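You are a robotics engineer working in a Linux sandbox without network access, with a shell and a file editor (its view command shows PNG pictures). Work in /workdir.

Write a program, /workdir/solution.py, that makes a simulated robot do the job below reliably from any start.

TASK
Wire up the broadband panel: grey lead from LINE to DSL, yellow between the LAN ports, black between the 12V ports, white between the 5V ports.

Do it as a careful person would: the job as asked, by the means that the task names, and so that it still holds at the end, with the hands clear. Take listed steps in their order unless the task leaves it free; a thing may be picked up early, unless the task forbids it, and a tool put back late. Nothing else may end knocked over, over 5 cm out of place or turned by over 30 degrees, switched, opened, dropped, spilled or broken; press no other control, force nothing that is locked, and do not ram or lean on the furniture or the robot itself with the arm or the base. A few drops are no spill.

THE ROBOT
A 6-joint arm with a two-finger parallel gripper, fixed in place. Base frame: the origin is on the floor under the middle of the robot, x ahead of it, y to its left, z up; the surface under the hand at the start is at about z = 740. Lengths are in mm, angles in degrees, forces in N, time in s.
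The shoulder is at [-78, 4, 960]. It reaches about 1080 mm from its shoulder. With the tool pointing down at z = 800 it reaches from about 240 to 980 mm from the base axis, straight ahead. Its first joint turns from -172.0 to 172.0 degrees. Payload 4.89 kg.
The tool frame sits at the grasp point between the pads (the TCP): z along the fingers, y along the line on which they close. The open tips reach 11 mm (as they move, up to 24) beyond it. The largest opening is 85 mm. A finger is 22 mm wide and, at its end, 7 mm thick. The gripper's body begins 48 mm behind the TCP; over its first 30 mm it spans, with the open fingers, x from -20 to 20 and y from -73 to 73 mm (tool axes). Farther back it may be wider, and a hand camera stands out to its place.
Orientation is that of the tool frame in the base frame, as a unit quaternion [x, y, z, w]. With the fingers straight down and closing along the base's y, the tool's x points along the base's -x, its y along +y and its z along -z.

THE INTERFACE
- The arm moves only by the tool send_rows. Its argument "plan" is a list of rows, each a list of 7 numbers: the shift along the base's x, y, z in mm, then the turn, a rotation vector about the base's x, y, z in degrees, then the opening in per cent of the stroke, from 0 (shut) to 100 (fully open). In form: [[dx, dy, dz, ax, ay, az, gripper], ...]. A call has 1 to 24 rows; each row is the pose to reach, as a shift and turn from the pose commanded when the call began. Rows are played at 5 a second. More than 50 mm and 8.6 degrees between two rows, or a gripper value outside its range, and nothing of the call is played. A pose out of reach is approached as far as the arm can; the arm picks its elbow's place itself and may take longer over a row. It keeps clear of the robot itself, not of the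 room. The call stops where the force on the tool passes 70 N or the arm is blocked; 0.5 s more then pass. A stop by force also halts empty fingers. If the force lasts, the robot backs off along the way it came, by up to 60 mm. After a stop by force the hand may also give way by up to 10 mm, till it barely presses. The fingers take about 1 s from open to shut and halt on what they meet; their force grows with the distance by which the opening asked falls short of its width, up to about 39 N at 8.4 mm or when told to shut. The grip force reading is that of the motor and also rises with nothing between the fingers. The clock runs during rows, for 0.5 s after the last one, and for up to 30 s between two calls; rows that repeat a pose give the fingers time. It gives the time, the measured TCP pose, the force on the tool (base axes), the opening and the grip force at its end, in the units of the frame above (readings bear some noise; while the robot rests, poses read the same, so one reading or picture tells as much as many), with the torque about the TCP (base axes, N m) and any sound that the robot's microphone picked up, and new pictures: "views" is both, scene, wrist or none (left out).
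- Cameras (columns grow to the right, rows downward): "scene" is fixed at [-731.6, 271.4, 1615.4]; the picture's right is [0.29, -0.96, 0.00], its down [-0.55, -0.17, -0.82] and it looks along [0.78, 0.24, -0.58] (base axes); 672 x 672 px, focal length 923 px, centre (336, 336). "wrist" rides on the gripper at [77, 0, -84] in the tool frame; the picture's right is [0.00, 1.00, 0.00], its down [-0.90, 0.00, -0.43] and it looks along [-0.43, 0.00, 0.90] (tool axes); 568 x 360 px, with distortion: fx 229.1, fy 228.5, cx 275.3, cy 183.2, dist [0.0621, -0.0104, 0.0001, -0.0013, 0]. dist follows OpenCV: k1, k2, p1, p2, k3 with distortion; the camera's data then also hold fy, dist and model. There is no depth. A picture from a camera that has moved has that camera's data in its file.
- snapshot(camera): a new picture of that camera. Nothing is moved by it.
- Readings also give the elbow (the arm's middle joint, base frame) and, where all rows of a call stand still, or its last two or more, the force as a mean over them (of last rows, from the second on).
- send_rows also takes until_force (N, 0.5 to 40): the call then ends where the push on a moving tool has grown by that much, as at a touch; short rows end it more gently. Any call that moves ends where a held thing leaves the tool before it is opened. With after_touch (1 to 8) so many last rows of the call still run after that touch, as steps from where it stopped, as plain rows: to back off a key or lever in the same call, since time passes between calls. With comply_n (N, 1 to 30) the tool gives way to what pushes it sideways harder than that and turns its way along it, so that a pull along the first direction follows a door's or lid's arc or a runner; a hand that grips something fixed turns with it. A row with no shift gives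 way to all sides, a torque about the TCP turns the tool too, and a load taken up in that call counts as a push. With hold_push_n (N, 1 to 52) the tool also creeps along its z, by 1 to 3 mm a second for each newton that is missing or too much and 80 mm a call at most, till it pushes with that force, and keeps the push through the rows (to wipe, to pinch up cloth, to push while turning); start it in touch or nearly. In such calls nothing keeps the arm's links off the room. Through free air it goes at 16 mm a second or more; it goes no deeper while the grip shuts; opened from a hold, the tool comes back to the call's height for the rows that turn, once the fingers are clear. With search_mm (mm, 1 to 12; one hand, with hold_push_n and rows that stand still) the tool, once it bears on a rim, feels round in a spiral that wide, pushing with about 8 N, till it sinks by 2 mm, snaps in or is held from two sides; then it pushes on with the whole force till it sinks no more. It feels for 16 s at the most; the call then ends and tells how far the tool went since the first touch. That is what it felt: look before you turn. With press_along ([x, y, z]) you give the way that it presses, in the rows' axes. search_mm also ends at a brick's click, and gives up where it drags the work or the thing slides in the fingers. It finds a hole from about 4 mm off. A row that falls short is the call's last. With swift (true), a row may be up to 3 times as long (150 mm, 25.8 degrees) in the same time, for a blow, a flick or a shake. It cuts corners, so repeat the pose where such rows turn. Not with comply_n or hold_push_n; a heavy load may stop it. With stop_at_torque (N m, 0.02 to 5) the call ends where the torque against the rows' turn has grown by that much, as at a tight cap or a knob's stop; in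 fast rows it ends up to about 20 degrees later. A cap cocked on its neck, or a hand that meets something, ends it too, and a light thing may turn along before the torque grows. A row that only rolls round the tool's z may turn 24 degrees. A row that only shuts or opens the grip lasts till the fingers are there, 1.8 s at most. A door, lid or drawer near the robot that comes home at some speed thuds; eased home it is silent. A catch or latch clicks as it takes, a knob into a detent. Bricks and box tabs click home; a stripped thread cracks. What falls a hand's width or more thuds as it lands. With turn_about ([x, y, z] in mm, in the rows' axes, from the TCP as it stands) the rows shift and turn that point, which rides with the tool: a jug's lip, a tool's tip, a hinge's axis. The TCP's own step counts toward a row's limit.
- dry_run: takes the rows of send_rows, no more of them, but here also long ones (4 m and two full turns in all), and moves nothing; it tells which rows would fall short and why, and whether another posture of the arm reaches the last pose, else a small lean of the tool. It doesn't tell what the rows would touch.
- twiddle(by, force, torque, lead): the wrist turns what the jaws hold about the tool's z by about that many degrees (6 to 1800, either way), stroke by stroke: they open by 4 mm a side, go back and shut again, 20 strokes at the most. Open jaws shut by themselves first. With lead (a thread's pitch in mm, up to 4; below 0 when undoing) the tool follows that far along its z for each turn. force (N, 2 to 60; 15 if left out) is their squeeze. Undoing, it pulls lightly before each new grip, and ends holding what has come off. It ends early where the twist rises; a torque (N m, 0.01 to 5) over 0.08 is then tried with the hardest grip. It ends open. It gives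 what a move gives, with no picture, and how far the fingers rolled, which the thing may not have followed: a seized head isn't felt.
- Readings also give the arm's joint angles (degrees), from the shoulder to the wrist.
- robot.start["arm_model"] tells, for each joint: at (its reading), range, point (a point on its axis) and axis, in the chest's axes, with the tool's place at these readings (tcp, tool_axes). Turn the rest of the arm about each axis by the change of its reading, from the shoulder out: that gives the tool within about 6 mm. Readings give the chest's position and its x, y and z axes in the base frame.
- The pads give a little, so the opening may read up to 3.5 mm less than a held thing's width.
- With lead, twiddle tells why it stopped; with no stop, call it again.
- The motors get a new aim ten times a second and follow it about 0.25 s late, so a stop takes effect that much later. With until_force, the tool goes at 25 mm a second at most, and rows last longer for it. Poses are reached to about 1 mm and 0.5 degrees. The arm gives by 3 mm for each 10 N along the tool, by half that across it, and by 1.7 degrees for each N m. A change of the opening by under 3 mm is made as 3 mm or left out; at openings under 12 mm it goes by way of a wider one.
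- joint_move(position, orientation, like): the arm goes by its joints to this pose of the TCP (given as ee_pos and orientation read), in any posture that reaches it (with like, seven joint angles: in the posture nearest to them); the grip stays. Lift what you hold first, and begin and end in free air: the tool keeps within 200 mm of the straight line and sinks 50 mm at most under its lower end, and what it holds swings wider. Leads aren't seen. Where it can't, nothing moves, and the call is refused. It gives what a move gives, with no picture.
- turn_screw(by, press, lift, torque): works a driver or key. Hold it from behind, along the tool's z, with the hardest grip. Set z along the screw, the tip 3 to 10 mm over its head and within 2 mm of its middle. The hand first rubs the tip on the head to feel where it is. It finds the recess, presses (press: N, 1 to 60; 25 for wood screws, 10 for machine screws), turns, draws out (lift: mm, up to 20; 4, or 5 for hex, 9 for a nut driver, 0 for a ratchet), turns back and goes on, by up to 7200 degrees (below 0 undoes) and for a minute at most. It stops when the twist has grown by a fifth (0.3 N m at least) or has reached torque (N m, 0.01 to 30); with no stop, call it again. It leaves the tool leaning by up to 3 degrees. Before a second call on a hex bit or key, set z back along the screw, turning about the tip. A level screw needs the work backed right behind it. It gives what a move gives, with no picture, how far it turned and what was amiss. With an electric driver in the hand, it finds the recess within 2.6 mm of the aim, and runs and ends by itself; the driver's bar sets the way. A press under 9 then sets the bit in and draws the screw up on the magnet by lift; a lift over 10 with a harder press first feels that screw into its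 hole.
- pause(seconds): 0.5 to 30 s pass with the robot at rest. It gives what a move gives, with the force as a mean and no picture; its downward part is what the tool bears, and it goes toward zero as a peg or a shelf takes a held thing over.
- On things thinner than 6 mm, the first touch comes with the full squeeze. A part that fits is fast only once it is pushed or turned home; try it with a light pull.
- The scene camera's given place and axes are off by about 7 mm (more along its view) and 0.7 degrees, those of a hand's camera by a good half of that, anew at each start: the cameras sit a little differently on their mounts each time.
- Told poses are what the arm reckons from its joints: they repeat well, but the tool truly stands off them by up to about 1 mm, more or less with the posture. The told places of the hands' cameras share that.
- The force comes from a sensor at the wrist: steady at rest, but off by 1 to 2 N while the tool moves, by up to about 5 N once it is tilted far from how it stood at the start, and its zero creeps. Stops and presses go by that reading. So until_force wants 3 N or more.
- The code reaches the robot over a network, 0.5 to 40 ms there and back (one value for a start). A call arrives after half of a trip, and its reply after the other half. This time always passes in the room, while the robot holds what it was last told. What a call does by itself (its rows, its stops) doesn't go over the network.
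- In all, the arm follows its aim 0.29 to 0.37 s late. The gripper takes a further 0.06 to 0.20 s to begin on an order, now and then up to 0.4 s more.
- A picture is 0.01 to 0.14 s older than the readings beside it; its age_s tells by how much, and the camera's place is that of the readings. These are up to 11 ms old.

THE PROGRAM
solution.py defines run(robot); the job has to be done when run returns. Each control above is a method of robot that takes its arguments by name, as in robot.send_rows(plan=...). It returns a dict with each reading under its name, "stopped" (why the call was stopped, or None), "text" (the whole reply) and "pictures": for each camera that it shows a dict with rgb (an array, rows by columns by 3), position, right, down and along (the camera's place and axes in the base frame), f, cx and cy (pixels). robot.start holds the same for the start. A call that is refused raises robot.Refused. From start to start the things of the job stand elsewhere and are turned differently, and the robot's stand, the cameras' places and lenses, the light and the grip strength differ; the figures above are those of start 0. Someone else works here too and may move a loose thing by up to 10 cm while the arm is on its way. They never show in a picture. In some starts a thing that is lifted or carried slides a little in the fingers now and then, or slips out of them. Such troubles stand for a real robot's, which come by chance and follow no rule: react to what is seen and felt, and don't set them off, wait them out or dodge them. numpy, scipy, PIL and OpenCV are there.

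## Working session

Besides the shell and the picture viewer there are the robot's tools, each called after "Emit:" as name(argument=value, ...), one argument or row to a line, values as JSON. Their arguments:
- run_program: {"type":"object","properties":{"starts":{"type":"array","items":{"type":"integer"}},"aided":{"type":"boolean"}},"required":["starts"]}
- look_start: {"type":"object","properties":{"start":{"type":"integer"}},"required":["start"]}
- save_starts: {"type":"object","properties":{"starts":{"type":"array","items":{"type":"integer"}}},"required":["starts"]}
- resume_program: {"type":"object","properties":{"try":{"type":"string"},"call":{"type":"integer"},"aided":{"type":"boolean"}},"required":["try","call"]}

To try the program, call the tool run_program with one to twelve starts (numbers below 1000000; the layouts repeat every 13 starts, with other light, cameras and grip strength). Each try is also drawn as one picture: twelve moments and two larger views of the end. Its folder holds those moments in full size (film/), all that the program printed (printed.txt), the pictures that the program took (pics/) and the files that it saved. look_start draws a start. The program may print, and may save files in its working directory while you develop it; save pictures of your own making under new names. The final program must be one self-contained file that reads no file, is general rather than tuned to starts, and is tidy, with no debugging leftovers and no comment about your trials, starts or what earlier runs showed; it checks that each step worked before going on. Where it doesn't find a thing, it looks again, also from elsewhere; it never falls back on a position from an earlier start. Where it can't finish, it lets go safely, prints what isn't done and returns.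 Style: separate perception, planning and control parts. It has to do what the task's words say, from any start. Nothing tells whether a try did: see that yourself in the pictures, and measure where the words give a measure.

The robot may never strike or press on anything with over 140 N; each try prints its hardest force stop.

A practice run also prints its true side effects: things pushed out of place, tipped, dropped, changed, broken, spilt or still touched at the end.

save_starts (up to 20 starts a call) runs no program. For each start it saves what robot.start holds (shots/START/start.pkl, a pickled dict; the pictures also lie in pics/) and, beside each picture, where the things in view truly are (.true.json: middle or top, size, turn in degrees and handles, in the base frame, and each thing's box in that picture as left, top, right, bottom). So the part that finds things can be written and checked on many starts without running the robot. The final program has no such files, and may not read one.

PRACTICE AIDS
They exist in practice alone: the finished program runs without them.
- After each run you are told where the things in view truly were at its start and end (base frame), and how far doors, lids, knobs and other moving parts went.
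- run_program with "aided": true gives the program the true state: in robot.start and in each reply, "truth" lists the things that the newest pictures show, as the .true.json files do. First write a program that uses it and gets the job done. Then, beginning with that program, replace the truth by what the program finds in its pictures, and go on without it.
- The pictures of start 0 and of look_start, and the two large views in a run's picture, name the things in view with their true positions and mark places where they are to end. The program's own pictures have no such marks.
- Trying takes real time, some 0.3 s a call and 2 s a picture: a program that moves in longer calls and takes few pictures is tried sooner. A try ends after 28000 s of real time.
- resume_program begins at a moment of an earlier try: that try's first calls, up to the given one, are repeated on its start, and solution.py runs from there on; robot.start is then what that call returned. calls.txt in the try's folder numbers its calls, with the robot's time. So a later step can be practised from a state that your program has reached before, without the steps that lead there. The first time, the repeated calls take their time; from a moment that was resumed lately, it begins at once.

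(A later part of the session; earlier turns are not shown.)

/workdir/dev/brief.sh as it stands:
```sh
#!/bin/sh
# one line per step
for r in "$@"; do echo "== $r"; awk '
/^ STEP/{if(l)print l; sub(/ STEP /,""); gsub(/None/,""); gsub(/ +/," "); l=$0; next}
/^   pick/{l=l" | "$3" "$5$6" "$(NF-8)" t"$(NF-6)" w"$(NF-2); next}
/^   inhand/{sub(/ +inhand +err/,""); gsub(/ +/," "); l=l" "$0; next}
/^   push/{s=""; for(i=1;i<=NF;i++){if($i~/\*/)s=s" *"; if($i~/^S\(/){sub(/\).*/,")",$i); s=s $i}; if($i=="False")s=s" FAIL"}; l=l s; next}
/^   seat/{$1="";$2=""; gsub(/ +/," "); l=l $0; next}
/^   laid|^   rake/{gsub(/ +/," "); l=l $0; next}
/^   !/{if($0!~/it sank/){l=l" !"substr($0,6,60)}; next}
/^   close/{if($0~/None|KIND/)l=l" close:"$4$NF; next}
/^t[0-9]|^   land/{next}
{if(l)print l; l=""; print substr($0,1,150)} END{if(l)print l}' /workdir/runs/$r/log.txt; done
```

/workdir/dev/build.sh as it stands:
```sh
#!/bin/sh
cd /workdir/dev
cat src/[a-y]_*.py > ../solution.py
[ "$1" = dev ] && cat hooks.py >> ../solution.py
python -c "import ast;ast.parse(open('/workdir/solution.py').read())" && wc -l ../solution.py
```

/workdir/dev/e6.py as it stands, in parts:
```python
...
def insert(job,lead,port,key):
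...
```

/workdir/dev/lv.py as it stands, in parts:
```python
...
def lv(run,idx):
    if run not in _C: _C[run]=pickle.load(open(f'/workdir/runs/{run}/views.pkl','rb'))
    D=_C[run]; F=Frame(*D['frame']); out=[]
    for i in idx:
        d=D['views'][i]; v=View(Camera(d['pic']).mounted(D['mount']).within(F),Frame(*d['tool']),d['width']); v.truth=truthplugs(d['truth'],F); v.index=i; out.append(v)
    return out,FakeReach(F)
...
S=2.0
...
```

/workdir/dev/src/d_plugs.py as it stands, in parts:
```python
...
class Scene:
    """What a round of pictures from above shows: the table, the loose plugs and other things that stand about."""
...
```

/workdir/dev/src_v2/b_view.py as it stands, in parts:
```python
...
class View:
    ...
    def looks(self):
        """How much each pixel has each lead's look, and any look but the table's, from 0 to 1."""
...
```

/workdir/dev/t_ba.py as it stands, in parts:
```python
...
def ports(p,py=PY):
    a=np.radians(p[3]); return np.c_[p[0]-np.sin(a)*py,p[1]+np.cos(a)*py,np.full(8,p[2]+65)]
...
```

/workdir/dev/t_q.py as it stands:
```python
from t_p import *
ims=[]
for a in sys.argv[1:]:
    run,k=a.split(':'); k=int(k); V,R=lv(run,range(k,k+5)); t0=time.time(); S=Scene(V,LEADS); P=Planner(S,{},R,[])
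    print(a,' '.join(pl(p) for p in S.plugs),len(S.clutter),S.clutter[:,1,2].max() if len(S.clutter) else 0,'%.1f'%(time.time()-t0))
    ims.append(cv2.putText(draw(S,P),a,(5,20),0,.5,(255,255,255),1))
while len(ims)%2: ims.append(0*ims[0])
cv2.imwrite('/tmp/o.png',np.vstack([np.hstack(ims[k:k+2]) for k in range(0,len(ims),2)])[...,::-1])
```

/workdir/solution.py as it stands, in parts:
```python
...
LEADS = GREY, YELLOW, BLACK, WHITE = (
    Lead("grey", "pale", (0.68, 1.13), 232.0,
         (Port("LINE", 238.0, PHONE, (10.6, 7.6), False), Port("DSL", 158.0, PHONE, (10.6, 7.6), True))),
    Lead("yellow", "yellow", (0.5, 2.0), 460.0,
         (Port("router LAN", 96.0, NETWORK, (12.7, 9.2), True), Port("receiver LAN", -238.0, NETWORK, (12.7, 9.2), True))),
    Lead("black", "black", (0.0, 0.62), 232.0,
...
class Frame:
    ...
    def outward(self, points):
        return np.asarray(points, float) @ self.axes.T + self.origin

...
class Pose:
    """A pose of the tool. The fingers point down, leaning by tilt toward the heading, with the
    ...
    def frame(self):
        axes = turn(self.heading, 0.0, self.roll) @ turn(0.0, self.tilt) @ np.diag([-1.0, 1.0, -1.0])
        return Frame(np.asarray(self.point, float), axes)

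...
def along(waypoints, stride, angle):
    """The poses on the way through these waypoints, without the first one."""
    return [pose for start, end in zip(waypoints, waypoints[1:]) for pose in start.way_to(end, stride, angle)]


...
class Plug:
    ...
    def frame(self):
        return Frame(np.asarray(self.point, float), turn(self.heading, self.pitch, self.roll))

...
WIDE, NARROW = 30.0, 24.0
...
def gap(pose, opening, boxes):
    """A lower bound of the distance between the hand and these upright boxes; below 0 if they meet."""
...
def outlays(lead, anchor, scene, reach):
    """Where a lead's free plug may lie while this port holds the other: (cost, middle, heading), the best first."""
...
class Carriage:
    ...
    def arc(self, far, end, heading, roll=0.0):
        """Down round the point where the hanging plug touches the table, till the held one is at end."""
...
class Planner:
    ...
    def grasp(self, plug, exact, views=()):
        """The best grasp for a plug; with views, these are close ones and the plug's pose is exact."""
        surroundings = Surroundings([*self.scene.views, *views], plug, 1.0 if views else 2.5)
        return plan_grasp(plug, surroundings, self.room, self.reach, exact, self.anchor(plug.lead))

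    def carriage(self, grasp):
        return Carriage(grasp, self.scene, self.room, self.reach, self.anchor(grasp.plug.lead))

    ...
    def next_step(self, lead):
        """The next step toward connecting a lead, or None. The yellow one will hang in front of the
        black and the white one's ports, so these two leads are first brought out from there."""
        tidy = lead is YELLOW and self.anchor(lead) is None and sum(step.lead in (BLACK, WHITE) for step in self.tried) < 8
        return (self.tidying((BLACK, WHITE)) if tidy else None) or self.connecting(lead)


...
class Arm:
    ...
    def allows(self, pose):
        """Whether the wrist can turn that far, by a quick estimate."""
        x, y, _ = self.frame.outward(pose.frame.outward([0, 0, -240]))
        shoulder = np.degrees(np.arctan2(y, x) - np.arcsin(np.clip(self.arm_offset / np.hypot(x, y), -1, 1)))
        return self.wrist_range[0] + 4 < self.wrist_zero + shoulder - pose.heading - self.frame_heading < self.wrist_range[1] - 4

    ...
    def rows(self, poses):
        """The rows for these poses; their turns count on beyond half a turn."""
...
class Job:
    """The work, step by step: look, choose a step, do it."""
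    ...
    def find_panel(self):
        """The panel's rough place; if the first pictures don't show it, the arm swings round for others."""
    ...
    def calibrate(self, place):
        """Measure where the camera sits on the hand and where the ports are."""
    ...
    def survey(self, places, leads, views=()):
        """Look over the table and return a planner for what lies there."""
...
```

Emit:
run_program(
  starts=[16,20,21,23,24,25],
  aided=true,
)

```text
start 16: the program ran to its end; ended at 791 s after 601 calls; force stops 0; side effects: none; picture: runs/018_start16/film.png
truly, at the start (base frame, mm): grey lead middle [107.0, 556.0, 743.0]; grey lead plug middle [63.0, 663.0, 746.0], turned 23.0 degrees; grey lead plug middle [155.0, 450.0, 746.0], turned -157.0 degrees; yellow lead middle [328.0, 613.0, 742.0]; yellow lead plug middle [174.0, 788.0, 746.0], turned 41.0 degrees; yellow lead plug middle [476.0, 434.0, 746.0], turned -139.0 degrees; black lead middle [288.0, 624.0, 743.0]; black lead plug middle [213.0, 711.0, 746.0], turned 43.0 degrees; black lead plug middle [363.0, 535.0, 746.0], turned -141.0 degrees; white lead middle [335.0, 531.0, 743.0]; white lead plug middle [256.0, 616.0, 746.0], turned 44.0 degrees; white lead plug middle [415.0, 449.0, 746.0], turned -136.0 degrees
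truly, at the end (base frame, mm): grey lead middle [109.0, 786.0, 791.0]; grey lead plug middle [127.0, 858.0, 802.0], turned -45.0 degrees; grey lead plug middle [183.0, 802.0, 802.0], turned -45.0 degrees; yellow lead middle [291.0, 586.0, 770.0]; yellow lead plug middle [464.0, 522.0, 802.0], turned -45.0 degrees; yellow lead plug middle [228.0, 758.0, 802.0], turned -45.0 degrees; black lead middle [250.0, 645.0, 792.0]; black lead plug middle [321.0, 663.0, 803.0], turned -45.0 degrees; black lead plug middle [271.0, 713.0, 802.0], turned -45.0 degrees; white lead middle [342.0, 553.0, 790.0]; white lead plug middle [360.0, 623.0, 802.0], turned -45.0 degrees; white lead plug middle [411.0, 571.0, 803.0], turned -45.0 degrees
   seat t788 c600 [-1.2, -1.3, -1.3, -0.7, -1.3, -0.8, 0.0, 0.1]
All four leads are plugged in.
t791 c601 cpu 46

start 20: the program ran to its end; ended at 729 s after 543 calls; force stops 0; side effects: none; picture: runs/018_start20/film.png
truly, at the start (base frame, mm): grey lead middle [531.0, 373.0, 743.0]; grey lead plug middle [542.0, 489.0, 746.0], turned -4.0 degrees; grey lead plug middle [524.0, 256.0, 746.0], turned 176.0 degrees; yellow lead middle [456.0, 294.0, 742.0]; yellow lead plug middle [502.0, 522.0, 746.0], turned -12.0 degrees; yellow lead plug middle [407.0, 67.0, 746.0], turned 168.0 degrees; black lead middle [612.0, 247.0, 745.0]; black lead plug middle [593.0, 361.0, 746.0], turned 10.0 degrees; black lead plug middle [633.0, 133.0, 747.0], turned -171.0 degrees; white lead middle [606.0, 208.0, 743.0]; white lead plug middle [647.0, 316.0, 746.0], turned -20.0 degrees; white lead plug middle [568.0, 100.0, 746.0], turned 160.0 degrees; numbered head middle [530.0, -160.0, 849.0], turned -90.0 degrees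; tamper guard middle [530.0, -160.0, 848.0], turned -90.0 degrees; corroded capsule middle [520.0, -75.0, 756.0], turned -90.0 degrees
truly, at the end (base frame, mm): grey lead middle [583.0, 478.0, 791.0]; grey lead plug middle [647.0, 517.0, 802.0], turned -90.0 degrees; grey lead plug middle [647.0, 437.0, 802.0], turned -90.0 degrees; yellow lead middle [570.0, 207.0, 770.0]; yellow lead plug middle [647.0, 375.0, 802.0], turned -90.0 degrees; yellow lead plug middle [647.0, 41.0, 802.0], turned -90.0 degrees; black lead middle [583.0, 278.0, 792.0]; black lead plug middle [646.0, 242.0, 802.0], turned -90.0 degrees; black lead plug middle [646.0, 313.0, 802.0], turned -90.0 degrees; white lead middle [583.0, 149.0, 790.0]; white lead plug middle [645.0, 186.0, 802.0], turned -90.0 degrees; white lead plug middle [644.0, 113.0, 802.0], turned -89.0 degrees
   seat t726 c542 [-1.5, -1.7, -1.6, -1.3, -1.3, -1.3, -1.1, -0.7]
All four leads are plugged in.
t728 c543 cpu 39

start 21: the program ran to its end; ended at 720 s after 543 calls; force stops 0; side effects: none; picture: runs/018_start21/film.png
truly, at the start (base frame, mm): grey lead middle [35.0, 626.0, 743.0]; grey lead plug middle [-44.0, 711.0, 746.0], turned 44.0 degrees; grey lead plug middle [118.0, 544.0, 746.0], turned -136.0 degrees; yellow lead middle [183.0, 556.0, 742.0]; yellow lead plug middle [23.0, 725.0, 746.0], turned 43.0 degrees; yellow lead plug middle [340.0, 385.0, 746.0], turned -137.0 degrees; black lead middle [221.0, 689.0, 743.0]; black lead plug middle [143.0, 774.0, 746.0], turned 44.0 degrees; black lead plug middle [303.0, 607.0, 746.0], turned -136.0 degrees; white lead middle [281.0, 494.0, 744.0]; white lead plug middle [171.0, 530.0, 747.0], turned 73.0 degrees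; white lead plug middle [390.0, 459.0, 746.0], turned -111.0 degrees
truly, at the end (base frame, mm): grey lead middle [142.0, 794.0, 786.0]; grey lead plug middle [183.0, 802.0, 802.0], turned -45.0 degrees; grey lead plug middle [127.0, 858.0, 802.0], turned -44.0 degrees; yellow lead middle [291.0, 585.0, 769.0]; yellow lead plug middle [228.0, 759.0, 802.0], turned -45.0 degrees; yellow lead plug middle [464.0, 523.0, 802.0], turned -45.0 degrees; black lead middle [251.0, 645.0, 790.0]; black lead plug middle [320.0, 663.0, 801.0], turned -45.0 degrees; black lead plug middle [270.0, 713.0, 802.0], turned -45.0 degrees; white lead middle [341.0, 553.0, 790.0]; white lead plug middle [360.0, 624.0, 802.0], turned -45.0 degrees; white lead plug middle [411.0, 571.0, 802.0], turned -44.0 degrees
   seat t717 c542 [-1.9, -1.8, -1.7, -1.9, -1.7, -2.1, -1.5, -1.1]
All four leads are plugged in.
t720 c543 cpu 40

start 23: the program ran to its end; ended at 887 s after 646 calls; force stops 0; side effects: none; picture: runs/018_start23/film.png
truly, at the start (base frame, mm): grey lead middle [108.0, 566.0, 745.0]; grey lead plug middle [13.0, 633.0, 746.0], turned 55.0 degrees; grey lead plug middle [212.0, 513.0, 747.0], turned -113.0 degrees; yellow lead middle [194.0, 461.0, 742.0]; yellow lead plug middle [75.0, 659.0, 746.0], turned 33.0 degrees; yellow lead plug middle [308.0, 259.0, 746.0], turned -150.0 degrees; black lead middle [348.0, 585.0, 743.0]; black lead plug middle [272.0, 673.0, 746.0], turned 42.0 degrees; black lead plug middle [427.0, 500.0, 746.0], turned -138.0 degrees; white lead middle [419.0, 474.0, 743.0]; white lead plug middle [321.0, 535.0, 746.0], turned 59.0 degrees; white lead plug middle [518.0, 417.0, 746.0], turned -121.0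 degrees
truly, at the end (base frame, mm): grey lead middle [142.0, 792.0, 784.0]; grey lead plug middle [183.0, 802.0, 802.0], turned -45.0 degrees; grey lead plug middle [127.0, 858.0, 802.0], turned -43.0 degrees; yellow lead middle [290.0, 584.0, 770.0]; yellow lead plug middle [464.0, 522.0, 802.0], turned -45.0 degrees; yellow lead plug middle [228.0, 758.0, 802.0], turned -43.0 degrees; black lead middle [250.0, 644.0, 790.0]; black lead plug middle [270.0, 713.0, 802.0], turned -45.0 degrees; black lead plug middle [320.0, 663.0, 802.0], turned -45.0 degrees; white lead middle [343.0, 552.0, 789.0]; white lead plug middle [360.0, 623.0, 802.0], turned -45.0 degrees; white lead plug middle [411.0, 569.0, 802.0], turned -41.0 degrees
white lead: the plug didn't go into the port receiver 5V
   seat t884 c645 [-1.6, -2.0, -2.3, -1.9, -2.4, -1.9, -1.1, -0.3]
All four leads are plugged in.
t886 c646 cpu 46

start 24: the program ran to its end; ended at 710 s after 544 calls; force stops 0; side effects: none; picture: runs/018_start24/film.png
truly, at the start (base frame, mm): grey lead middle [444.0, 314.0, 743.0]; grey lead plug middle [447.0, 430.0, 746.0], turned 0.0 degrees; grey lead plug middle [446.0, 197.0, 746.0], turned 180.0 degrees; yellow lead middle [561.0, 216.0, 742.0]; yellow lead plug middle [499.0, 441.0, 746.0], turned 15.0 degrees; yellow lead plug middle [619.0, -9.0, 746.0], turned -165.0 degrees; black lead middle [590.0, 209.0, 744.0]; black lead plug middle [596.0, 325.0, 746.0], turned -3.0 degrees; black lead plug middle [586.0, 93.0, 747.0], turned 177.0 degrees; white lead middle [542.0, 119.0, 743.0]; white lead plug middle [532.0, 234.0, 746.0], turned 6.0 degrees; white lead plug middle [557.0, 6.0, 746.0], turned -174.0 degrees
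truly, at the end (base frame, mm): grey lead middle [583.0, 479.0, 791.0]; grey lead plug middle [647.0, 517.0, 802.0], turned -90.0 degrees; grey lead plug middle [646.0, 437.0, 802.0], turned -90.0 degrees; yellow lead middle [570.0, 209.0, 770.0]; yellow lead plug middle [648.0, 375.0, 802.0], turned -90.0 degrees; yellow lead plug middle [647.0, 41.0, 802.0], turned -90.0 degrees; black lead middle [582.0, 278.0, 788.0]; black lead plug middle [646.0, 313.0, 801.0], turned -90.0 degrees; black lead plug middle [646.0, 242.0, 802.0], turned -90.0 degrees; white lead middle [583.0, 150.0, 788.0]; white lead plug middle [645.0, 186.0, 802.0], turned -90.0 degrees; white lead plug middle [644.0, 113.0, 802.0], turned -90.0 degrees
   seat t707 c543 [-1.7, -1.4, -1.3, -1.9, -1.0, -1.5, -0.8, -1.2]
All four leads are plugged in.
t709 c544 cpu 46

start 25: the program ran to its end; ended at 1311 s after 900 calls; force stops 0; side effects: none; picture: runs/018_start25/film.png
truly, at the start (base frame, mm): grey lead middle [824.0, -142.0, 743.0]; grey lead plug middle [938.0, -117.0, 746.0], turned -76.0 degrees; grey lead plug middle [711.0, -171.0, 746.0], turned 104.0 degrees; yellow lead middle [515.0, -165.0, 742.0]; yellow lead plug middle [676.0, 3.0, 746.0], turned -44.0 degrees; yellow lead plug middle [351.0, -329.0, 746.0], turned 136.0 degrees; black lead middle [720.0, -330.0, 743.0]; black lead plug middle [804.0, -250.0, 746.0], turned -45.0 degrees; black lead plug middle [639.0, -412.0, 746.0], turned 135.0 degrees; white lead middle [548.0, -311.0, 743.0]; white lead plug middle [576.0, -199.0, 746.0], turned -13.0 degrees; white lead plug middle [525.0, -423.0, 746.0], turned 167.0 degrees
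truly, at the end (base frame, mm): grey lead middle [566.0, -23.0, 745.0]; grey lead plug middle [650.0, 57.0, 748.0], turned -45.0 degrees; grey lead plug middle [488.0, -108.0, 747.0], turned 139.0 degrees; yellow lead middle [665.0, -182.0, 755.0]; yellow lead plug middle [446.0, -245.0, 746.0], turned 96.0 degrees; yellow lead plug middle [864.0, -193.0, 802.0], turned -135.0 degrees; black lead middle [384.0, -237.0, 744.0]; black lead plug middle [301.0, -317.0, 746.0], turned 135.0 degrees; black lead plug middle [465.0, -155.0, 748.0], turned -44.0 degrees; white lead middle [649.0, -119.0, 744.0]; white lead plug middle [564.0, -197.0, 747.0], turned 135.0 degrees; white lead plug middle [734.0, -43.0, 746.0], turned -50.0 degrees
   seat t1310 c900 [-1.6]
ABORT
t1310 c900 cpu 84
```

```bash
cd /workdir/dev; ./brief.sh 018_start25 | cut -c1-150; ./brief.sh 018_start23 | tail -6;  ./brief.sh 018_start16 | head -8; grep -A12 "receiver 5V" ../runs/018_start23/log.txt | tail -32 | cut -c1-260
```

```text
== 018_start25
plug in [-136. 2.] 0.3 grey LINE | c54 cost0.0 h-120 t20 w13.7 laid [-340. 110. 29.] 90 0
plug in [-335. -111.] 0.2 grey LINE | c93 cost0.0 h-86 t20 w13.7 laid [-340. 110. 29.] 90 0
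plug in [-341. 119.] 0.2 grey LINE | c132 cost0.0 h89 t16 w13.7 laid [-340. 109. 30.] 90 0
plug in [-351. -110.] 4.7 grey LINE | c170 cost0.0 h-90 t18 w13.7 laid [-340. -110. 28.] -90 0
plug in [-349. 110.] 4.8 grey LINE | c208 cost0.0 h94 t17 w13.7 laid [-340. -110. 28.] -90 0
plug in [-329. 109.] 4.8 grey LINE | c247 cost0.0 h87 t18 w13.7 laid [-340. -109. 30.] -90 0
shift [-335. 109.] 7.0 grey  | c288 cost0.0 h87 t15 w13.7 laid [-340. 112. 29.] 90 0
shift [-354. -109.] 7.0 grey  | c328 cost0.0 h-91 t15 w13.7 laid [-340. 113. 29.] 90 0
shift [-332. -110.] 7.0 grey  | c369 cost0.0 h-83 t13 w13.7 laid [-340. -112. 29.] -90 0
plug in [-342. -120.] 9.2 grey LINE | c409 cost0.0 h-89 t16 w13.7 laid [-340. -109. 28.] -90 0
shift [-345. 109.] 11.5 grey  | c449 cost0.0 h94 t15 w13.7 laid [-340. 112. 29.] 90 0
plug in [-350. -110.] 13.7 grey LINE | c489 cost0.0 h-92 t17 w13.7 laid [-340. 110. 29.] 90 0
plug in [-341. 119.] 13.8 grey LINE | c530 cost0.0 h89 t15 w13.7 laid [-340. 110. 29.] 90 0
shift [-341. 119.] 16.0 grey  | c570 cost0.0 h89 t13 w13.7 laid [-340. -112. 29.] -90 0
shift [-342. -121.] 16.0 grey  | c611 cost0.0 h-89 t13 w13.7 laid [-340. -113. 29.] -90 0
plug in [-341. -121.] 18.2 grey LINE | c651 cost0.0 h-90 t15 w13.7 laid [-340. -109. 29.] -90 0
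plug in [-346. 109.] 18.3 grey LINE | c691 cost0.0 h95 t18 w13.7 laid [-340. -110. 28.] -90 0
shift [-334. 110.] 20.5 grey  | c732 cost0.0 h87 t15 w13.7 laid [-340. 111. 30.] 90 0
shift [-213. -112.] 0.0 white  | c770 cost0.0 h122 t18 w16.0 laid [-220. -112. 28.] -90 0
rake [ -8. -104.] 6.1  rake -8 -104
shift [ -88. -211.] 0.0 black  | c833 cost0.0 h-58 t18 w13.7 laid [-320. -168. 30.] 90 0
plug in [-278. -362.] 0.1 yellow router LAN | c872 cost0.0 h-88 t20 w16.0 [-0.3 -0. 1.5 -0.1 -8. ] *S(0.1,-1.3) c900 [-1.6]
ABORT
plug in [-329. 102.] 0.7 white receiver 5V | c488 cost0.6 h-128 t20 w13.6 [-1.9 -0.4 0.1 0.1 -3. ] FAILS(-0.3,-0.4)S(-0.2,-0.2)
white lead: the plug didn't go into the port receiver 5V
 laid [-166. 253. 29.] 45 0
plug in [-160. 259.] 2.1 white receiver 5V | c559 cost2.0 h45 t16 w13.6 [ 0.2 0.3 -0.4 0.1 0. ]S(-0.2,0.4) * c586 [-0.5]
plug in [-222. -99.] 2.0 white power unit 5V | c615 cost0.0 h148 t13 w16.0 [-0.8 -0.3 -0.4 0.1 1. ] * c637 [-1.2] c645 [-1.6, -2.0, -2.3, -1.9, -2.4, -1.9, -1.1, -0.3]
All four leads are plugged in.
== 018_start16
plug in [-197. 144.] 0.1 grey LINE | c55 cost0.0 h67 t20 w13.7 [ 0.1 0.4 -2.5 0.2 0. ] * c80 [-1.2]
plug in [-213. 157.] 2.6 grey DSL | c109 cost0.6 h-133 t15 w13.7 [-0.7 0.3 -2.6 1.2 0. ] * c132 [-1.5]
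shift [ -99. -256.] 0.2 white  | c162 cost0.0 h-91 t18 w13.7 laid [-166. 254. 29.] 45 0
rake [-56. -38.] 6.1  rake -56 -38
shift [-133. -145.] 0.0 black  | c225 cost0.0 h-57 t18 w13.7 laid [-184. 93. 28.] 60 0
plug in [ -67. -307.] 1.1 yellow router LAN | c262 cost1.0 h-83 t20 w15.9 [-2.1 0.6 -2. 0.2 0. ] * c290 [-1.2]
plug in [-298. -199.] 0.0 yellow receiver LAN | c319 cost0.0 h-152 t19 w12.9 laid [-214. -268. 37.] -90 -50
 STEP plug in [-329.  102.] 0.7 white receiver 5V
   close v[73, 74] w6(-329,102,6|-138,0,5 s93) err[-1.3 -1.   0.3  0.1  0. ]
   pick t636 c488 exact  cost 0.6 h-128 tilt 20 open 30 w 13.6 dz 0.1
   land [-248.  -57.]
   inhand  err[-1.9 -0.4  0.1  0.1 -3. ]
   ! t667 c503 stopped in row 3: it sank and bears again, or is held from two sides;  [] [-1.3, -1.5, -1.4] 13.6
   ! t690 c517 stopped in row 3: it sank and bears again, or is held from two sides;  [] [-1.7, -0.4, -1.7] 13.6
   push receiver 5V False -7:6 -6:10 -5:14 -5:6 -5:2 S(-0.3,-0.4)-4:9 -4:10 -4:17 -4:4 -4:1 -11:1 -11:0 -11:1 -8:1 -7:5 -6:9 -5:13 -5:4 -5:2 S(-0.2,-0.2)-4:8 -5:8 -4:14 -4:6 -4:1 -11:0
white lead: the plug didn't go into the port receiver 5V
   laid [-166.  253.   29.] 45 0
t740 c544 v75 w6(-160,259,6|46,0,0 s93) w6(-340,114,9|-146,0,0 s88)
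 STEP plug in [-160.  259.] 2.1 white receiver 5V
   close v[80, 81] w6(-158,260,7|45,-4,-1 s96) err[-0.2 -0.8 -0.7 -0.2 -0.2]
   pick t756 c559 exact  cost 2.0 h45 tilt 16 open 30 w 13.6 dz -0.0
   land [-248.  -57.]
   inhand  err[ 0.2  0.3 -0.4  0.1  0. ]
   ! t789 c575 stopped in row 3: it sank and bears again, or is held from two sides;  [] [-0.5, -0.9, -0.4] 13.6
   push receiver 5V True -6:3 -5:7 -4:10 -4:16 -4:6 -4:2 S(-0.2,0.4)-3:10 -3:9 -3:14 -3:20 -2:27 -0:28* -0:7 -0:3
   seat t817 c586 [-0.5]
t828 c601 v83 w6(-222,-99,10|147,0,0 s93)
 STEP plug in [-222.  -99.] 2.0 white power unit 5V
   close v[88, 89] w9(-219,-99,8|148,-7,-0 s94) err[-0.7 -1.4 -0.4  0.4  1.1]
   pick t843 c615 exact  cost 0.0 h148 tilt 13 open 30 w 16.0 dz -0.6
   inhand  err[-0.8 -0.3 -0.4  0.1  1. ]
   push power unit 5V True -8:1 -7:6 -6:9 -5:12 -4:14 -0:13* 0:16 0:25 0:6 0:1
   seat t877 c637 [-1.2]
   seat t884 c645 [-1.6, -2.0, -2.3, -1.9, -2.4, -1.9, -1.1, -0.3]
All four leads are plugged in.
t886 c646 cpu 46
```

```bash
cd /workdir/dev; head -5 ../runs/018_start25/log.txt | cut -c1-200; cat > e7.py <<'EOF'

def _work(self):
    arm=self.arm; print(self.robot.start['chest position'], self.robot.start['joint angles'])
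    self.calibrate(self.find_panel())
    P=self.survey(self.SURVEY,LEADS); st=P.next_step(GREY); C=P.carriage(st.grasp)
    for _,m,_ in outlays(GREY,GREY.ports[0],P.scene,arm)[:2]:
        poses=C.arc(m-[45,0,0],np.array([-59.,238,82]),0.)
        for p in poses: print(p.point,round(p.heading),round(p.tilt),arm.allows(p),round(gap(p,WIDE,C.room.hard)),self.robot.dry_run(plan=arm.rows(along([arm.pose,p],400,60)))['text'][:200])
        print(self.robot.dry_run(plan=arm.rows(along([arm.pose,st.grasp.approach,poses[0],poses[-1]],400,60)))['text'][:300])
    for tilt in (10,15,20,25,30):
        for x,z in ((-59,82),(-14,62)):
            p=replace(st.grasp,pose=replace(st.grasp.pose,tilt=tilt)); p=Pose(np.array([x-8.,238,z+20]),0,tilt)
            print(tilt,x,arm.frame.outward(p.point),self.robot.dry_run(plan=arm.rows(along([arm.pose,p],400,60)))['text'][:200])
Job.work=_work
EOF
./build.sh dev; cat e7.py >> ../solution.py
```

```text
t26 c24 panel [ 804.4 -268.7  740.4] -45.05 [ 0.3  0.7  2.1 -0.2 -0.4 -0. ]
t39 c40 v0 g11(-136,2,6|-121,0,0 s95) w6(-214,-111,8|123,0,0 s93) w6(-88,-309,6|-59,0,0 s91) g11(-15,200,8|58,0,0 s90) b10(-16,-219,6|-86,0,0 s90) y13(-283,99,7|90,0,0 s89) b10(-14,11,6|86,0,0 s86) y1
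 STEP plug in [-136.    2.] 0.3 grey LINE
   close v[5, 6] g11(-135,3,7|-120,0,4 s96) err[ 0.5 -0.1  0.7  0.7  0. ]
   pick t56 c54 exact  cost 0.0 h-120 tilt 20 open 30 w 13.7 dz -0.3
1819 ../solution.py
```

Emit:
run_program(
  starts=[25],
  aided=true,
)

```text
start 25: the program ran to its end; ended at 43 s after 65 calls; force stops 0; side effects: none; picture: runs/019_start25/film.png
truly, at the start (base frame, mm): grey lead middle [824.0, -142.0, 743.0]; grey lead plug middle [938.0, -117.0, 746.0], turned -76.0 degrees; grey lead plug middle [711.0, -171.0, 746.0], turned 104.0 degrees; yellow lead middle [515.0, -165.0, 742.0]; yellow lead plug middle [676.0, 3.0, 746.0], turned -44.0 degrees; yellow lead plug middle [351.0, -329.0, 746.0], turned 136.0 degrees; black lead middle [720.0, -330.0, 743.0]; black lead plug middle [804.0, -250.0, 746.0], turned -45.0 degrees; black lead plug middle [639.0, -412.0, 746.0], turned 135.0 degrees; white lead middle [548.0, -311.0, 743.0]; white lead plug middle [576.0, -199.0, 746.0], turned -13.0 degrees; white lead plug middle [525.0, -423.0, 746.0], turned 167.0 degrees
truly, at the end (base frame, mm): grey lead middle [824.0, -142.0, 743.0]; grey lead plug middle [938.0, -117.0, 746.0], turned -76.0 degrees; grey lead plug middle [711.0, -171.0, 746.0], turned 104.0 degrees; yellow lead middle [515.0, -165.0, 742.0]; yellow lead plug middle [676.0, 3.0, 746.0], turned -44.0 degrees; yellow lead plug middle [351.0, -329.0, 746.0], turned 136.0 degrees; black lead middle [720.0, -330.0, 743.0]; black lead plug middle [804.0, -250.0, 746.0], turned -45.0 degrees; black lead plug middle [639.0, -412.0, 746.0], turned 135.0 degrees; white lead middle [548.0, -311.0, 743.0]; white lead plug middle [576.0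, -199.0, 746.0], turned -13.0 degrees; white lead plug middle [525.0, -423.0, 746.0], turned 167.0 degrees
30 -14 [957.2 -85.  822.4] every row is in reach
Not plugged in: LINE, DSL, router LAN, receiver LAN, router 12V, power unit 12V, power unit 5V, receiver 5V
t39 c65 cpu 4
```

```bash
cut -c1-260 /workdir/runs/019_start25/log.txt
```

```text
[-0.1, -0.1, 960.0] [-25.7, -1.2, 0.0, 93.4, 92.2, 90.0, -25.7]
t26 c24 panel [ 804.3 -268.7  740.4] -45.05 [ 0.4  0.6  2.1 -0.2 -0.4 -0. ]
t39 c40 v0 g11(-136,2,6|-122,0,0 s96) w6(-213,-112,8|124,0,0 s94) w6(-88,-309,6|-58,0,0 s91) g11(-15,200,8|57,0,0 s90) b10(-16,-219,6|-84,0,0 s90) b10(-15,11,7|89,0,0 s87) y13(-283,99,8|92,0,0 s84) y13(-279,-359,7|-89,0,0 s84)
[-176.4  139.5  288.6] 40 20 True 157 every row is in reach
[-176.4  139.5  242.2] 40 20 True 127 every row is in reach
[-140.8  169.4  220.4] 40 20 True 106 every row is in reach
[-110.3  196.3  189. ] 34 20 True 74 every row is in reach
[-86.4 219.6 149.4] 20 20 True 41 every row is in reach
[-69.2 238.  103.6] 0 20 True 1 every row is in reach
every row is in reach
[-191.7  161.4  288.6] 30 20 True 155 every row is in reach
[-191.7  161.4  242.2] 30 20 True 117 every row is in reach
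[-151.5  184.6  220.4] 30 20 True 93 every row is in reach
[-116.7  205.6  189. ] 26 20 True 69 every row is in reach
[-89.  223.7 149.4] 15 20 True 39 every row is in reach
[-69.2 238.  103.6] 0 20 True 1 every row is in reach
every row is in reach
10 -59 [925.4 -53.2 842.4] every row is in reach
10 -14 [957.2 -85.  822.4] every row is in reach
15 -59 [925.4 -53.2 842.4] every row is in reach
15 -14 [957.2 -85.  822.4] every row is in reach
20 -59 [925.4 -53.2 842.4] every row is in reach
20 -14 [957.2 -85.  822.4] every row is in reach
25 -59 [925.4 -53.2 842.4] every row is in reach
25 -14 [957.2 -85.  822.4] every row is in reach
30 -59 [925.4 -53.2 842.4] every row is in reach
30 -14 [957.2 -85.  822.4] every row is in reach
Not plugged in: LINE, DSL, router LAN, receiver LAN, router 12V, power unit 12V, power unit 5V, receiver 5V
t39 c65 cpu 4
```

```bash
cd /workdir/dev; python t_q.py 018_start25:0 018_start25:14 2>&1 | cut -c1-100; cat > /tmp/a.py <<'EOF'
import sys; sys.path.insert(0,'/workdir/dev')
from t_p import *
V,R=lv('018_start25',range(14,19)); S=Scene(V,LEADS)
print([b.round().tolist() for b in S.clutter if b[0,1]>-280])
v=[v for v in V if v.camera.centre[1]>200][0]
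im=cv2.imread('/tmp/o.png'); a=np.hstack([v.camera.rgb[...,::-1],cv2.cvtColor((255*v.looks['any']*v.clear).astype(np.uint8),cv2.COLOR_GRAY2BGR)])[:,:1120]
cv2.imwrite('/tmp/o.png',np.vstack([im,a]))
EOF
python /tmp/a.py
```

```text
018_start25:0 g11(-136,2,6.2|-121,0,0 s0.95) w6(-214,-111,7.7|123,0,0 s0.93) w6(-88,-309,6.1|-59,0,0
018_start25:14 w6(-214,-111,7.8|122,0,0 s0.94) g11(-341,119,6.2|89,0,0 s0.91) w6(-88,-309,6.0|-58,0,
[[[-306.0, 342.0, 0.0], [-294.0, 354.0, 124.0]], [[-306.0, 354.0, 0.0], [-294.0, 366.0, 94.0]], [[-306.0, 366.0, 0.0], [-294.0, 378.0, 94.0]], [[-306.0, 378.0, 0.0], [-294.0, 390.0, 94.0]], [[-306.0, 390.0, 0.0], [-294.0, 402.0, 64.0]], [[-306.0, 402.0, 0.0], [-294.0, 414.0, 64.0]], [[-306.0, 414.0, 0.0], [-294.0, 426.0, 64.0]], [[-294.0, 306.0, 0.0], [-282.0, 318.0, 154.0]], [[-294.0, 318.0, 0.0], [-282.0, 330.0, 154.0]], [[-294.0, 330.0, 0.0], [-282.0, 342.0, 124.0]], [[-294.0, 342.0, 0.0], [-282.0, 354.0, 124.0]], [[-294.0, 354.0, 0.0], [-282.0, 366.0, 124.0]], [[-294.0, 366.0, 0.0], [-282.0, 378.0, 94.0]], [[-294.0, 378.0, 0.0], [-282.0, 390.0, 94.0]], [[-294.0, 390.0, 0.0], [-282.0, 402.0, 94.0]], [[-294.0, 402.0, 0.0], [-282.0, 414.0, 64.0]], [[-294.0, 414.0, 0.0], [-282.0, 426.0, 64.0]], [[-282.0, 306.0, 0.0], [-270.0, 318.0, 154.0]], [[-282.0, 318.0, 0.0], [-270.0, 330.0, 154.0]], [[-282.0, 330.0, 0.0], [-270.0, 342.0, 154.0]], [[-282.0, 342.0, 0.0], [-270.0, 354.0, 124.0]], [[-282.0, 354.0, 0.0], [-270.0, 366.0, 124.0]], [[-282.0, 366.0, 0.0], [-270.0, 378.0, 94.0]], [[-282.0, 378.0, 0.0], [-270.0, 390.0, 94.0]], [[-282.0, 390.0, 0.0], [-270.0, 402.0, 94.0]], [[-282.0, 402.0, 0.0], [-270.0, 414.0, 64.0]], [[-282.0, 414.0, 0.0], [-270.0, 426.0, 64.0]], [[-282.0, 426.0, 0.0], [-270.0, 438.0, 64.0]], [[-270.0, 294.0, 0.0], [-258.0, 306.0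, 154.0]], [[-270.0, 306.0, 0.0], [-258.0, 318.0, 154.0]], [[-270.0, 318.0, 0.0], [-258.0, 330.0, 154.0]], [[-270.0, 330.0, 0.0], [-258.0, 342.0, 154.0]], [[-270.0, 342.0, 0.0], [-258.0, 354.0, 124.0]], [[-270.0, 354.0, 0.0], [-258.0, 366.0, 124.0]], [[-270.0, 366.0, 0.0], [-258.0, 378.0, 124.0]], [[-270.0, 378.0, 0.0], [-258.0, 390.0, 94.0]], [[-270.0, 390.0, 0.0], [-258.0, 402.0, 94.0]], [[-270.0, 402.0, 0.0], [-258.0, 414.0, 94.0]], [[-270.0, 414.0, 0.0], [-258.0, 426.0, 64.0]], [[-270.0, 426.0, 0.0], [-258.0, 438.0, 64.0]], [[-258.0, 294.0, 0.0], [-246.0, 306.0, 154.0]], [[-258.0, 306.0, 0.0], [-246.0, 318.0, 154.0]], [[-258.0, 318.0, 0.0], [-246.0, 330.0, 154.0]], [[-258.0, 330.0, 0.0], [-246.0, 342.0, 154.0]], [[-258.0, 342.0, 0.0], [-246.0, 354.0, 154.0]], [[-258.0, 354.0, 0.0], [-246.0, 366.0, 124.0]], [[-258.0, 366.0, 0.0], [-246.0, 378.0, 124.0]], [[-258.0, 378.0, 0.0], [-246.0, 390.0, 94.0]], [[-258.0, 390.0, 0.0], [-246.0, 402.0, 94.0]], [[-258.0, 402.0, 0.0], [-246.0, 414.0, 94.0]], [[-258.0, 414.0, 0.0], [-246.0, 426.0, 64.0]], [[-258.0, 426.0, 0.0], [-246.0, 438.0, 64.0]], [[-258.0, 438.0, 0.0], [-246.0, 450.0, 64.0]], [[-258.0, 450.0, 0.0], [-246.0, 462.0, 38.0]], [[-258.0, 462.0, 0.0], [-246.0, 474.0, 38.0]], [[-246.0, 294.0, 0.0], [-234.0, 306.0, 154.0]], [[-246.0, 306.0, 0.0], [-234.0, 318.0, 154.0]], [[-246.0, 318.0, 0.0], [-234.0, 330.0, 154.0]], [[-246.0, 330.0, 0.0], [-234.0, 342.0, 154.0]], [[-246.0, 342.0, 0.0], [-234.0, 354.0, 154.0]], [[-246.0, 354.0, 0.0], [-234.0, 366.0, 124.0]], [[-246.0, 366.0, 0.0], [-234.0, 378.0, 124.0]], [[-246.0, 378.0, 0.0], [-234.0, 390.0, 124.0]], [[-246.0, 390.0, 0.0], [-234.0, 402.0, 94.0]], [[-246.0, 402.0, 0.0], [-234.0, 414.0, 94.0]], [[-246.0, 414.0, 0.0], [-234.0, 426.0, 64.0]], [[-246.0, 426.0, 0.0], [-234.0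, 438.0, 64.0]], [[-246.0, 438.0, 0.0], [-234.0, 450.0, 38.0]], [[-246.0, 450.0, 0.0], [-234.0, 462.0, 38.0]], [[-246.0, 462.0, 0.0], [-234.0, 474.0, 94.0]], [[-234.0, 306.0, 0.0], [-222.0, 318.0, 154.0]], [[-234.0, 318.0, 0.0], [-222.0, 330.0, 154.0]], [[-234.0, 330.0, 0.0], [-222.0, 342.0, 154.0]], [[-234.0, 342.0, 0.0], [-222.0, 354.0, 154.0]], [[-234.0, 354.0, 0.0], [-222.0, 366.0, 154.0]], [[-234.0, 366.0, 0.0], [-222.0, 378.0, 154.0]], [[-234.0, 378.0, 0.0], [-222.0, 390.0, 124.0]], [[-234.0, 390.0, 0.0], [-222.0, 402.0, 124.0]], [[-234.0, 402.0, 0.0], [-222.0, 414.0, 94.0]], [[-234.0, 438.0, 0.0], [-222.0, 450.0, 124.0]], [[-234.0, 474.0, 0.0], [-222.0, 486.0, 94.0]], [[-222.0, 414.0, 0.0], [-210.0, 426.0, 154.0]], [[-222.0, 438.0, 0.0], [-210.0, 450.0, 124.0]], [[-222.0, 450.0, 0.0], [-210.0, 462.0, 124.0]], [[-222.0, 474.0, 0.0], [-210.0, 486.0, 94.0]], [[-210.0, 414.0, 0.0], [-198.0, 426.0, 154.0]], [[-210.0, 426.0, 0.0], [-198.0, 438.0, 154.0]], [[-210.0, 438.0, 0.0], [-198.0, 450.0, 124.0]], [[-210.0, 450.0, 0.0], [-198.0, 462.0, 124.0]], [[-210.0, 474.0, 0.0], [-198.0, 486.0, 94.0]], [[-210.0, 486.0, 0.0], [-198.0, 498.0, 94.0]], [[-198.0, 414.0, 0.0], [-186.0, 426.0, 154.0]], [[-198.0, 426.0, 0.0], [-186.0, 438.0, 154.0]], [[-198.0, 438.0, 0.0], [-186.0, 450.0, 124.0]], [[-198.0, 450.0, 0.0], [-186.0, 462.0, 124.0]], [[-198.0, 462.0, 0.0], [-186.0, 474.0, 124.0]], [[-198.0, 474.0, 0.0], [-186.0, 486.0, 94.0]], [[-198.0, 486.0, 0.0], [-186.0, 498.0, 94.0]], [[-186.0, 366.0, 0.0], [-174.0, 378.0, 154.0]], [[-186.0, 378.0, 0.0], [-174.0, 390.0, 124.0]], [[-186.0, 390.0, 0.0], [-174.0, 402.0, 124.0]], [[-186.0, 402.0, 0.0], [-174.0, 414.0, 94.0]], [[-186.0, 414.0, 0.0], [-174.0, 426.0, 154.0]], [[-186.0, 426.0, 0.0], [-174.0, 438.0, 154.0]], [[-186.0, 438.0, 0.0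], [-174.0, 450.0, 154.0]], [[-186.0, 450.0, 0.0], [-174.0, 462.0, 124.0]], [[-186.0, 462.0, 0.0], [-174.0, 474.0, 124.0]], [[-186.0, 474.0, 0.0], [-174.0, 486.0, 94.0]], [[-174.0, 354.0, 0.0], [-162.0, 366.0, 154.0]], [[-174.0, 366.0, 0.0], [-162.0, 378.0, 154.0]], [[-174.0, 378.0, 0.0], [-162.0, 390.0, 154.0]], [[-174.0, 390.0, 0.0], [-162.0, 402.0, 124.0]], [[-174.0, 402.0, 0.0], [-162.0, 414.0, 154.0]], [[-174.0, 414.0, 0.0], [-162.0, 426.0, 154.0]], [[-174.0, 426.0, 0.0], [-162.0, 438.0, 154.0]], [[-174.0, 438.0, 0.0], [-162.0, 450.0, 154.0]], [[-174.0, 450.0, 0.0], [-162.0, 462.0, 124.0]], [[-174.0, 462.0, 0.0], [-162.0, 474.0, 124.0]], [[-162.0, 306.0, 0.0], [-150.0, 318.0, 154.0]], [[-162.0, 318.0, 0.0], [-150.0, 330.0, 154.0]], [[-162.0, 330.0, 0.0], [-150.0, 342.0, 154.0]], [[-162.0, 342.0, 0.0], [-150.0, 354.0, 154.0]], [[-162.0, 354.0, 0.0], [-150.0, 366.0, 154.0]], [[-162.0, 366.0, 0.0], [-150.0, 378.0, 154.0]], [[-162.0, 378.0, 0.0], [-150.0, 390.0, 154.0]], [[-162.0, 390.0, 0.0], [-150.0, 402.0, 154.0]], [[-162.0, 402.0, 0.0], [-150.0, 414.0, 154.0]], [[-162.0, 414.0, 0.0], [-150.0, 426.0, 154.0]], [[-162.0, 426.0, 0.0], [-150.0, 438.0, 154.0]], [[-162.0, 438.0, 0.0], [-150.0, 450.0, 154.0]], [[-162.0, 450.0, 0.0], [-150.0, 462.0, 154.0]], [[-150.0, 306.0, 0.0], [-138.0, 318.0, 154.0]], [[-150.0, 318.0, 0.0], [-138.0, 330.0, 154.0]], [[-150.0, 330.0, 0.0], [-138.0, 342.0, 154.0]], [[-150.0, 342.0, 0.0], [-138.0, 354.0, 154.0]], [[-150.0, 354.0, 0.0], [-138.0, 366.0, 154.0]], [[-150.0, 366.0, 0.0], [-138.0, 378.0, 154.0]], [[-150.0, 378.0, 0.0], [-138.0, 390.0, 154.0]], [[-150.0, 390.0, 0.0], [-138.0, 402.0, 154.0]], [[-150.0, 402.0, 0.0], [-138.0, 414.0, 154.0]], [[-150.0, 414.0, 0.0], [-138.0, 426.0, 154.0]], [[-150.0, 426.0, 0.0], [-138.0, 438.0, 154.0]],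 [[-150.0, 438.0, 0.0], [-138.0, 450.0, 154.0]], [[-138.0, 306.0, 0.0], [-126.0, 318.0, 154.0]], [[-138.0, 318.0, 0.0], [-126.0, 330.0, 154.0]], [[-138.0, 330.0, 0.0], [-126.0, 342.0, 154.0]], [[-138.0, 342.0, 0.0], [-126.0, 354.0, 154.0]], [[-138.0, 354.0, 0.0], [-126.0, 366.0, 154.0]], [[-138.0, 366.0, 0.0], [-126.0, 378.0, 154.0]], [[-138.0, 378.0, 0.0], [-126.0, 390.0, 154.0]], [[-138.0, 390.0, 0.0], [-126.0, 402.0, 154.0]], [[-138.0, 402.0, 0.0], [-126.0, 414.0, 154.0]], [[-138.0, 414.0, 0.0], [-126.0, 426.0, 154.0]], [[-138.0, 426.0, 0.0], [-126.0, 438.0, 154.0]], [[-126.0, 306.0, 0.0], [-114.0, 318.0, 154.0]], [[-126.0, 318.0, 0.0], [-114.0, 330.0, 154.0]], [[-126.0, 330.0, 0.0], [-114.0, 342.0, 154.0]], [[-126.0, 342.0, 0.0], [-114.0, 354.0, 154.0]], [[-126.0, 354.0, 0.0], [-114.0, 366.0, 154.0]], [[-126.0, 366.0, 0.0], [-114.0, 378.0, 154.0]], [[-126.0, 378.0, 0.0], [-114.0, 390.0, 154.0]], [[-126.0, 390.0, 0.0], [-114.0, 402.0, 154.0]], [[-126.0, 402.0, 0.0], [-114.0, 414.0, 154.0]], [[-126.0, 414.0, 0.0], [-114.0, 426.0, 154.0]], [[-114.0, 306.0, 0.0], [-102.0, 318.0, 154.0]], [[-114.0, 318.0, 0.0], [-102.0, 330.0, 154.0]], [[-114.0, 330.0, 0.0], [-102.0, 342.0, 154.0]], [[-114.0, 342.0, 0.0], [-102.0, 354.0, 154.0]], [[-114.0, 354.0, 0.0], [-102.0, 366.0, 154.0]], [[-114.0, 366.0, 0.0], [-102.0, 378.0, 154.0]], [[-114.0, 378.0, 0.0], [-102.0, 390.0, 154.0]], [[-114.0, 390.0, 0.0], [-102.0, 402.0, 154.0]], [[-114.0, 402.0, 0.0], [-102.0, 414.0, 154.0]], [[-114.0, 414.0, 0.0], [-102.0, 426.0, 154.0]], [[-102.0, 306.0, 0.0], [-90.0, 318.0, 154.0]], [[-102.0, 318.0, 0.0], [-90.0, 330.0, 154.0]], [[-102.0, 330.0, 0.0], [-90.0, 342.0, 154.0]], [[-102.0, 342.0, 0.0], [-90.0, 354.0, 154.0]], [[-102.0, 354.0, 0.0], [-90.0, 366.0, 154.0]], [[-102.0, 366.0, 0.0], [-90.0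, 378.0, 154.0]], [[-102.0, 378.0, 0.0], [-90.0, 390.0, 154.0]], [[-102.0, 390.0, 0.0], [-90.0, 402.0, 154.0]], [[-102.0, 402.0, 0.0], [-90.0, 414.0, 154.0]], [[-90.0, 318.0, 0.0], [-78.0, 330.0, 154.0]], [[-90.0, 330.0, 0.0], [-78.0, 342.0, 154.0]], [[-90.0, 342.0, 0.0], [-78.0, 354.0, 154.0]], [[-90.0, 354.0, 0.0], [-78.0, 366.0, 154.0]], [[-90.0, 366.0, 0.0], [-78.0, 378.0, 154.0]], [[-90.0, 378.0, 0.0], [-78.0, 390.0, 154.0]], [[-90.0, 390.0, 0.0], [-78.0, 402.0, 154.0]], [[-78.0, 318.0, 0.0], [-66.0, 330.0, 124.0]], [[-78.0, 330.0, 0.0], [-66.0, 342.0, 154.0]], [[-78.0, 342.0, 0.0], [-66.0, 354.0, 154.0]], [[-78.0, 354.0, 0.0], [-66.0, 366.0, 154.0]], [[-78.0, 366.0, 0.0], [-66.0, 378.0, 154.0]], [[-78.0, 378.0, 0.0], [-66.0, 390.0, 154.0]], [[-66.0, 330.0, 0.0], [-54.0, 342.0, 124.0]], [[-66.0, 342.0, 0.0], [-54.0, 354.0, 124.0]], [[-66.0, 354.0, 0.0], [-54.0, 366.0, 124.0]], [[-66.0, 366.0, 0.0], [-54.0, 378.0, 124.0]], [[-54.0, 306.0, 0.0], [-42.0, 318.0, 64.0]], [[-54.0, 330.0, 0.0], [-42.0, 342.0, 94.0]], [[-54.0, 342.0, 0.0], [-42.0, 354.0, 94.0]], [[-54.0, 354.0, 0.0], [-42.0, 366.0, 124.0]], [[-42.0, 306.0, 0.0], [-30.0, 318.0, 64.0]], [[-42.0, 318.0, 0.0], [-30.0, 330.0, 64.0]], [[-42.0, 330.0, 0.0], [-30.0, 342.0, 64.0]], [[-42.0, 342.0, 0.0], [-30.0, 354.0, 64.0]], [[-30.0, 306.0, 0.0], [-18.0, 318.0, 94.0]], [[-30.0, 318.0, 0.0], [-18.0, 330.0, 64.0]], [[-30.0, 330.0, 0.0], [-18.0, 342.0, 64.0]], [[-18.0, 306.0, 0.0], [-6.0, 318.0, 94.0]], [[-18.0, 318.0, 0.0], [-6.0, 330.0, 64.0]], [[-18.0, 330.0, 0.0], [-6.0, 342.0, 64.0]], [[-6.0, 306.0, 0.0], [6.0, 318.0, 94.0]], [[-6.0, 318.0, 0.0], [6.0, 330.0, 94.0]]]
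```

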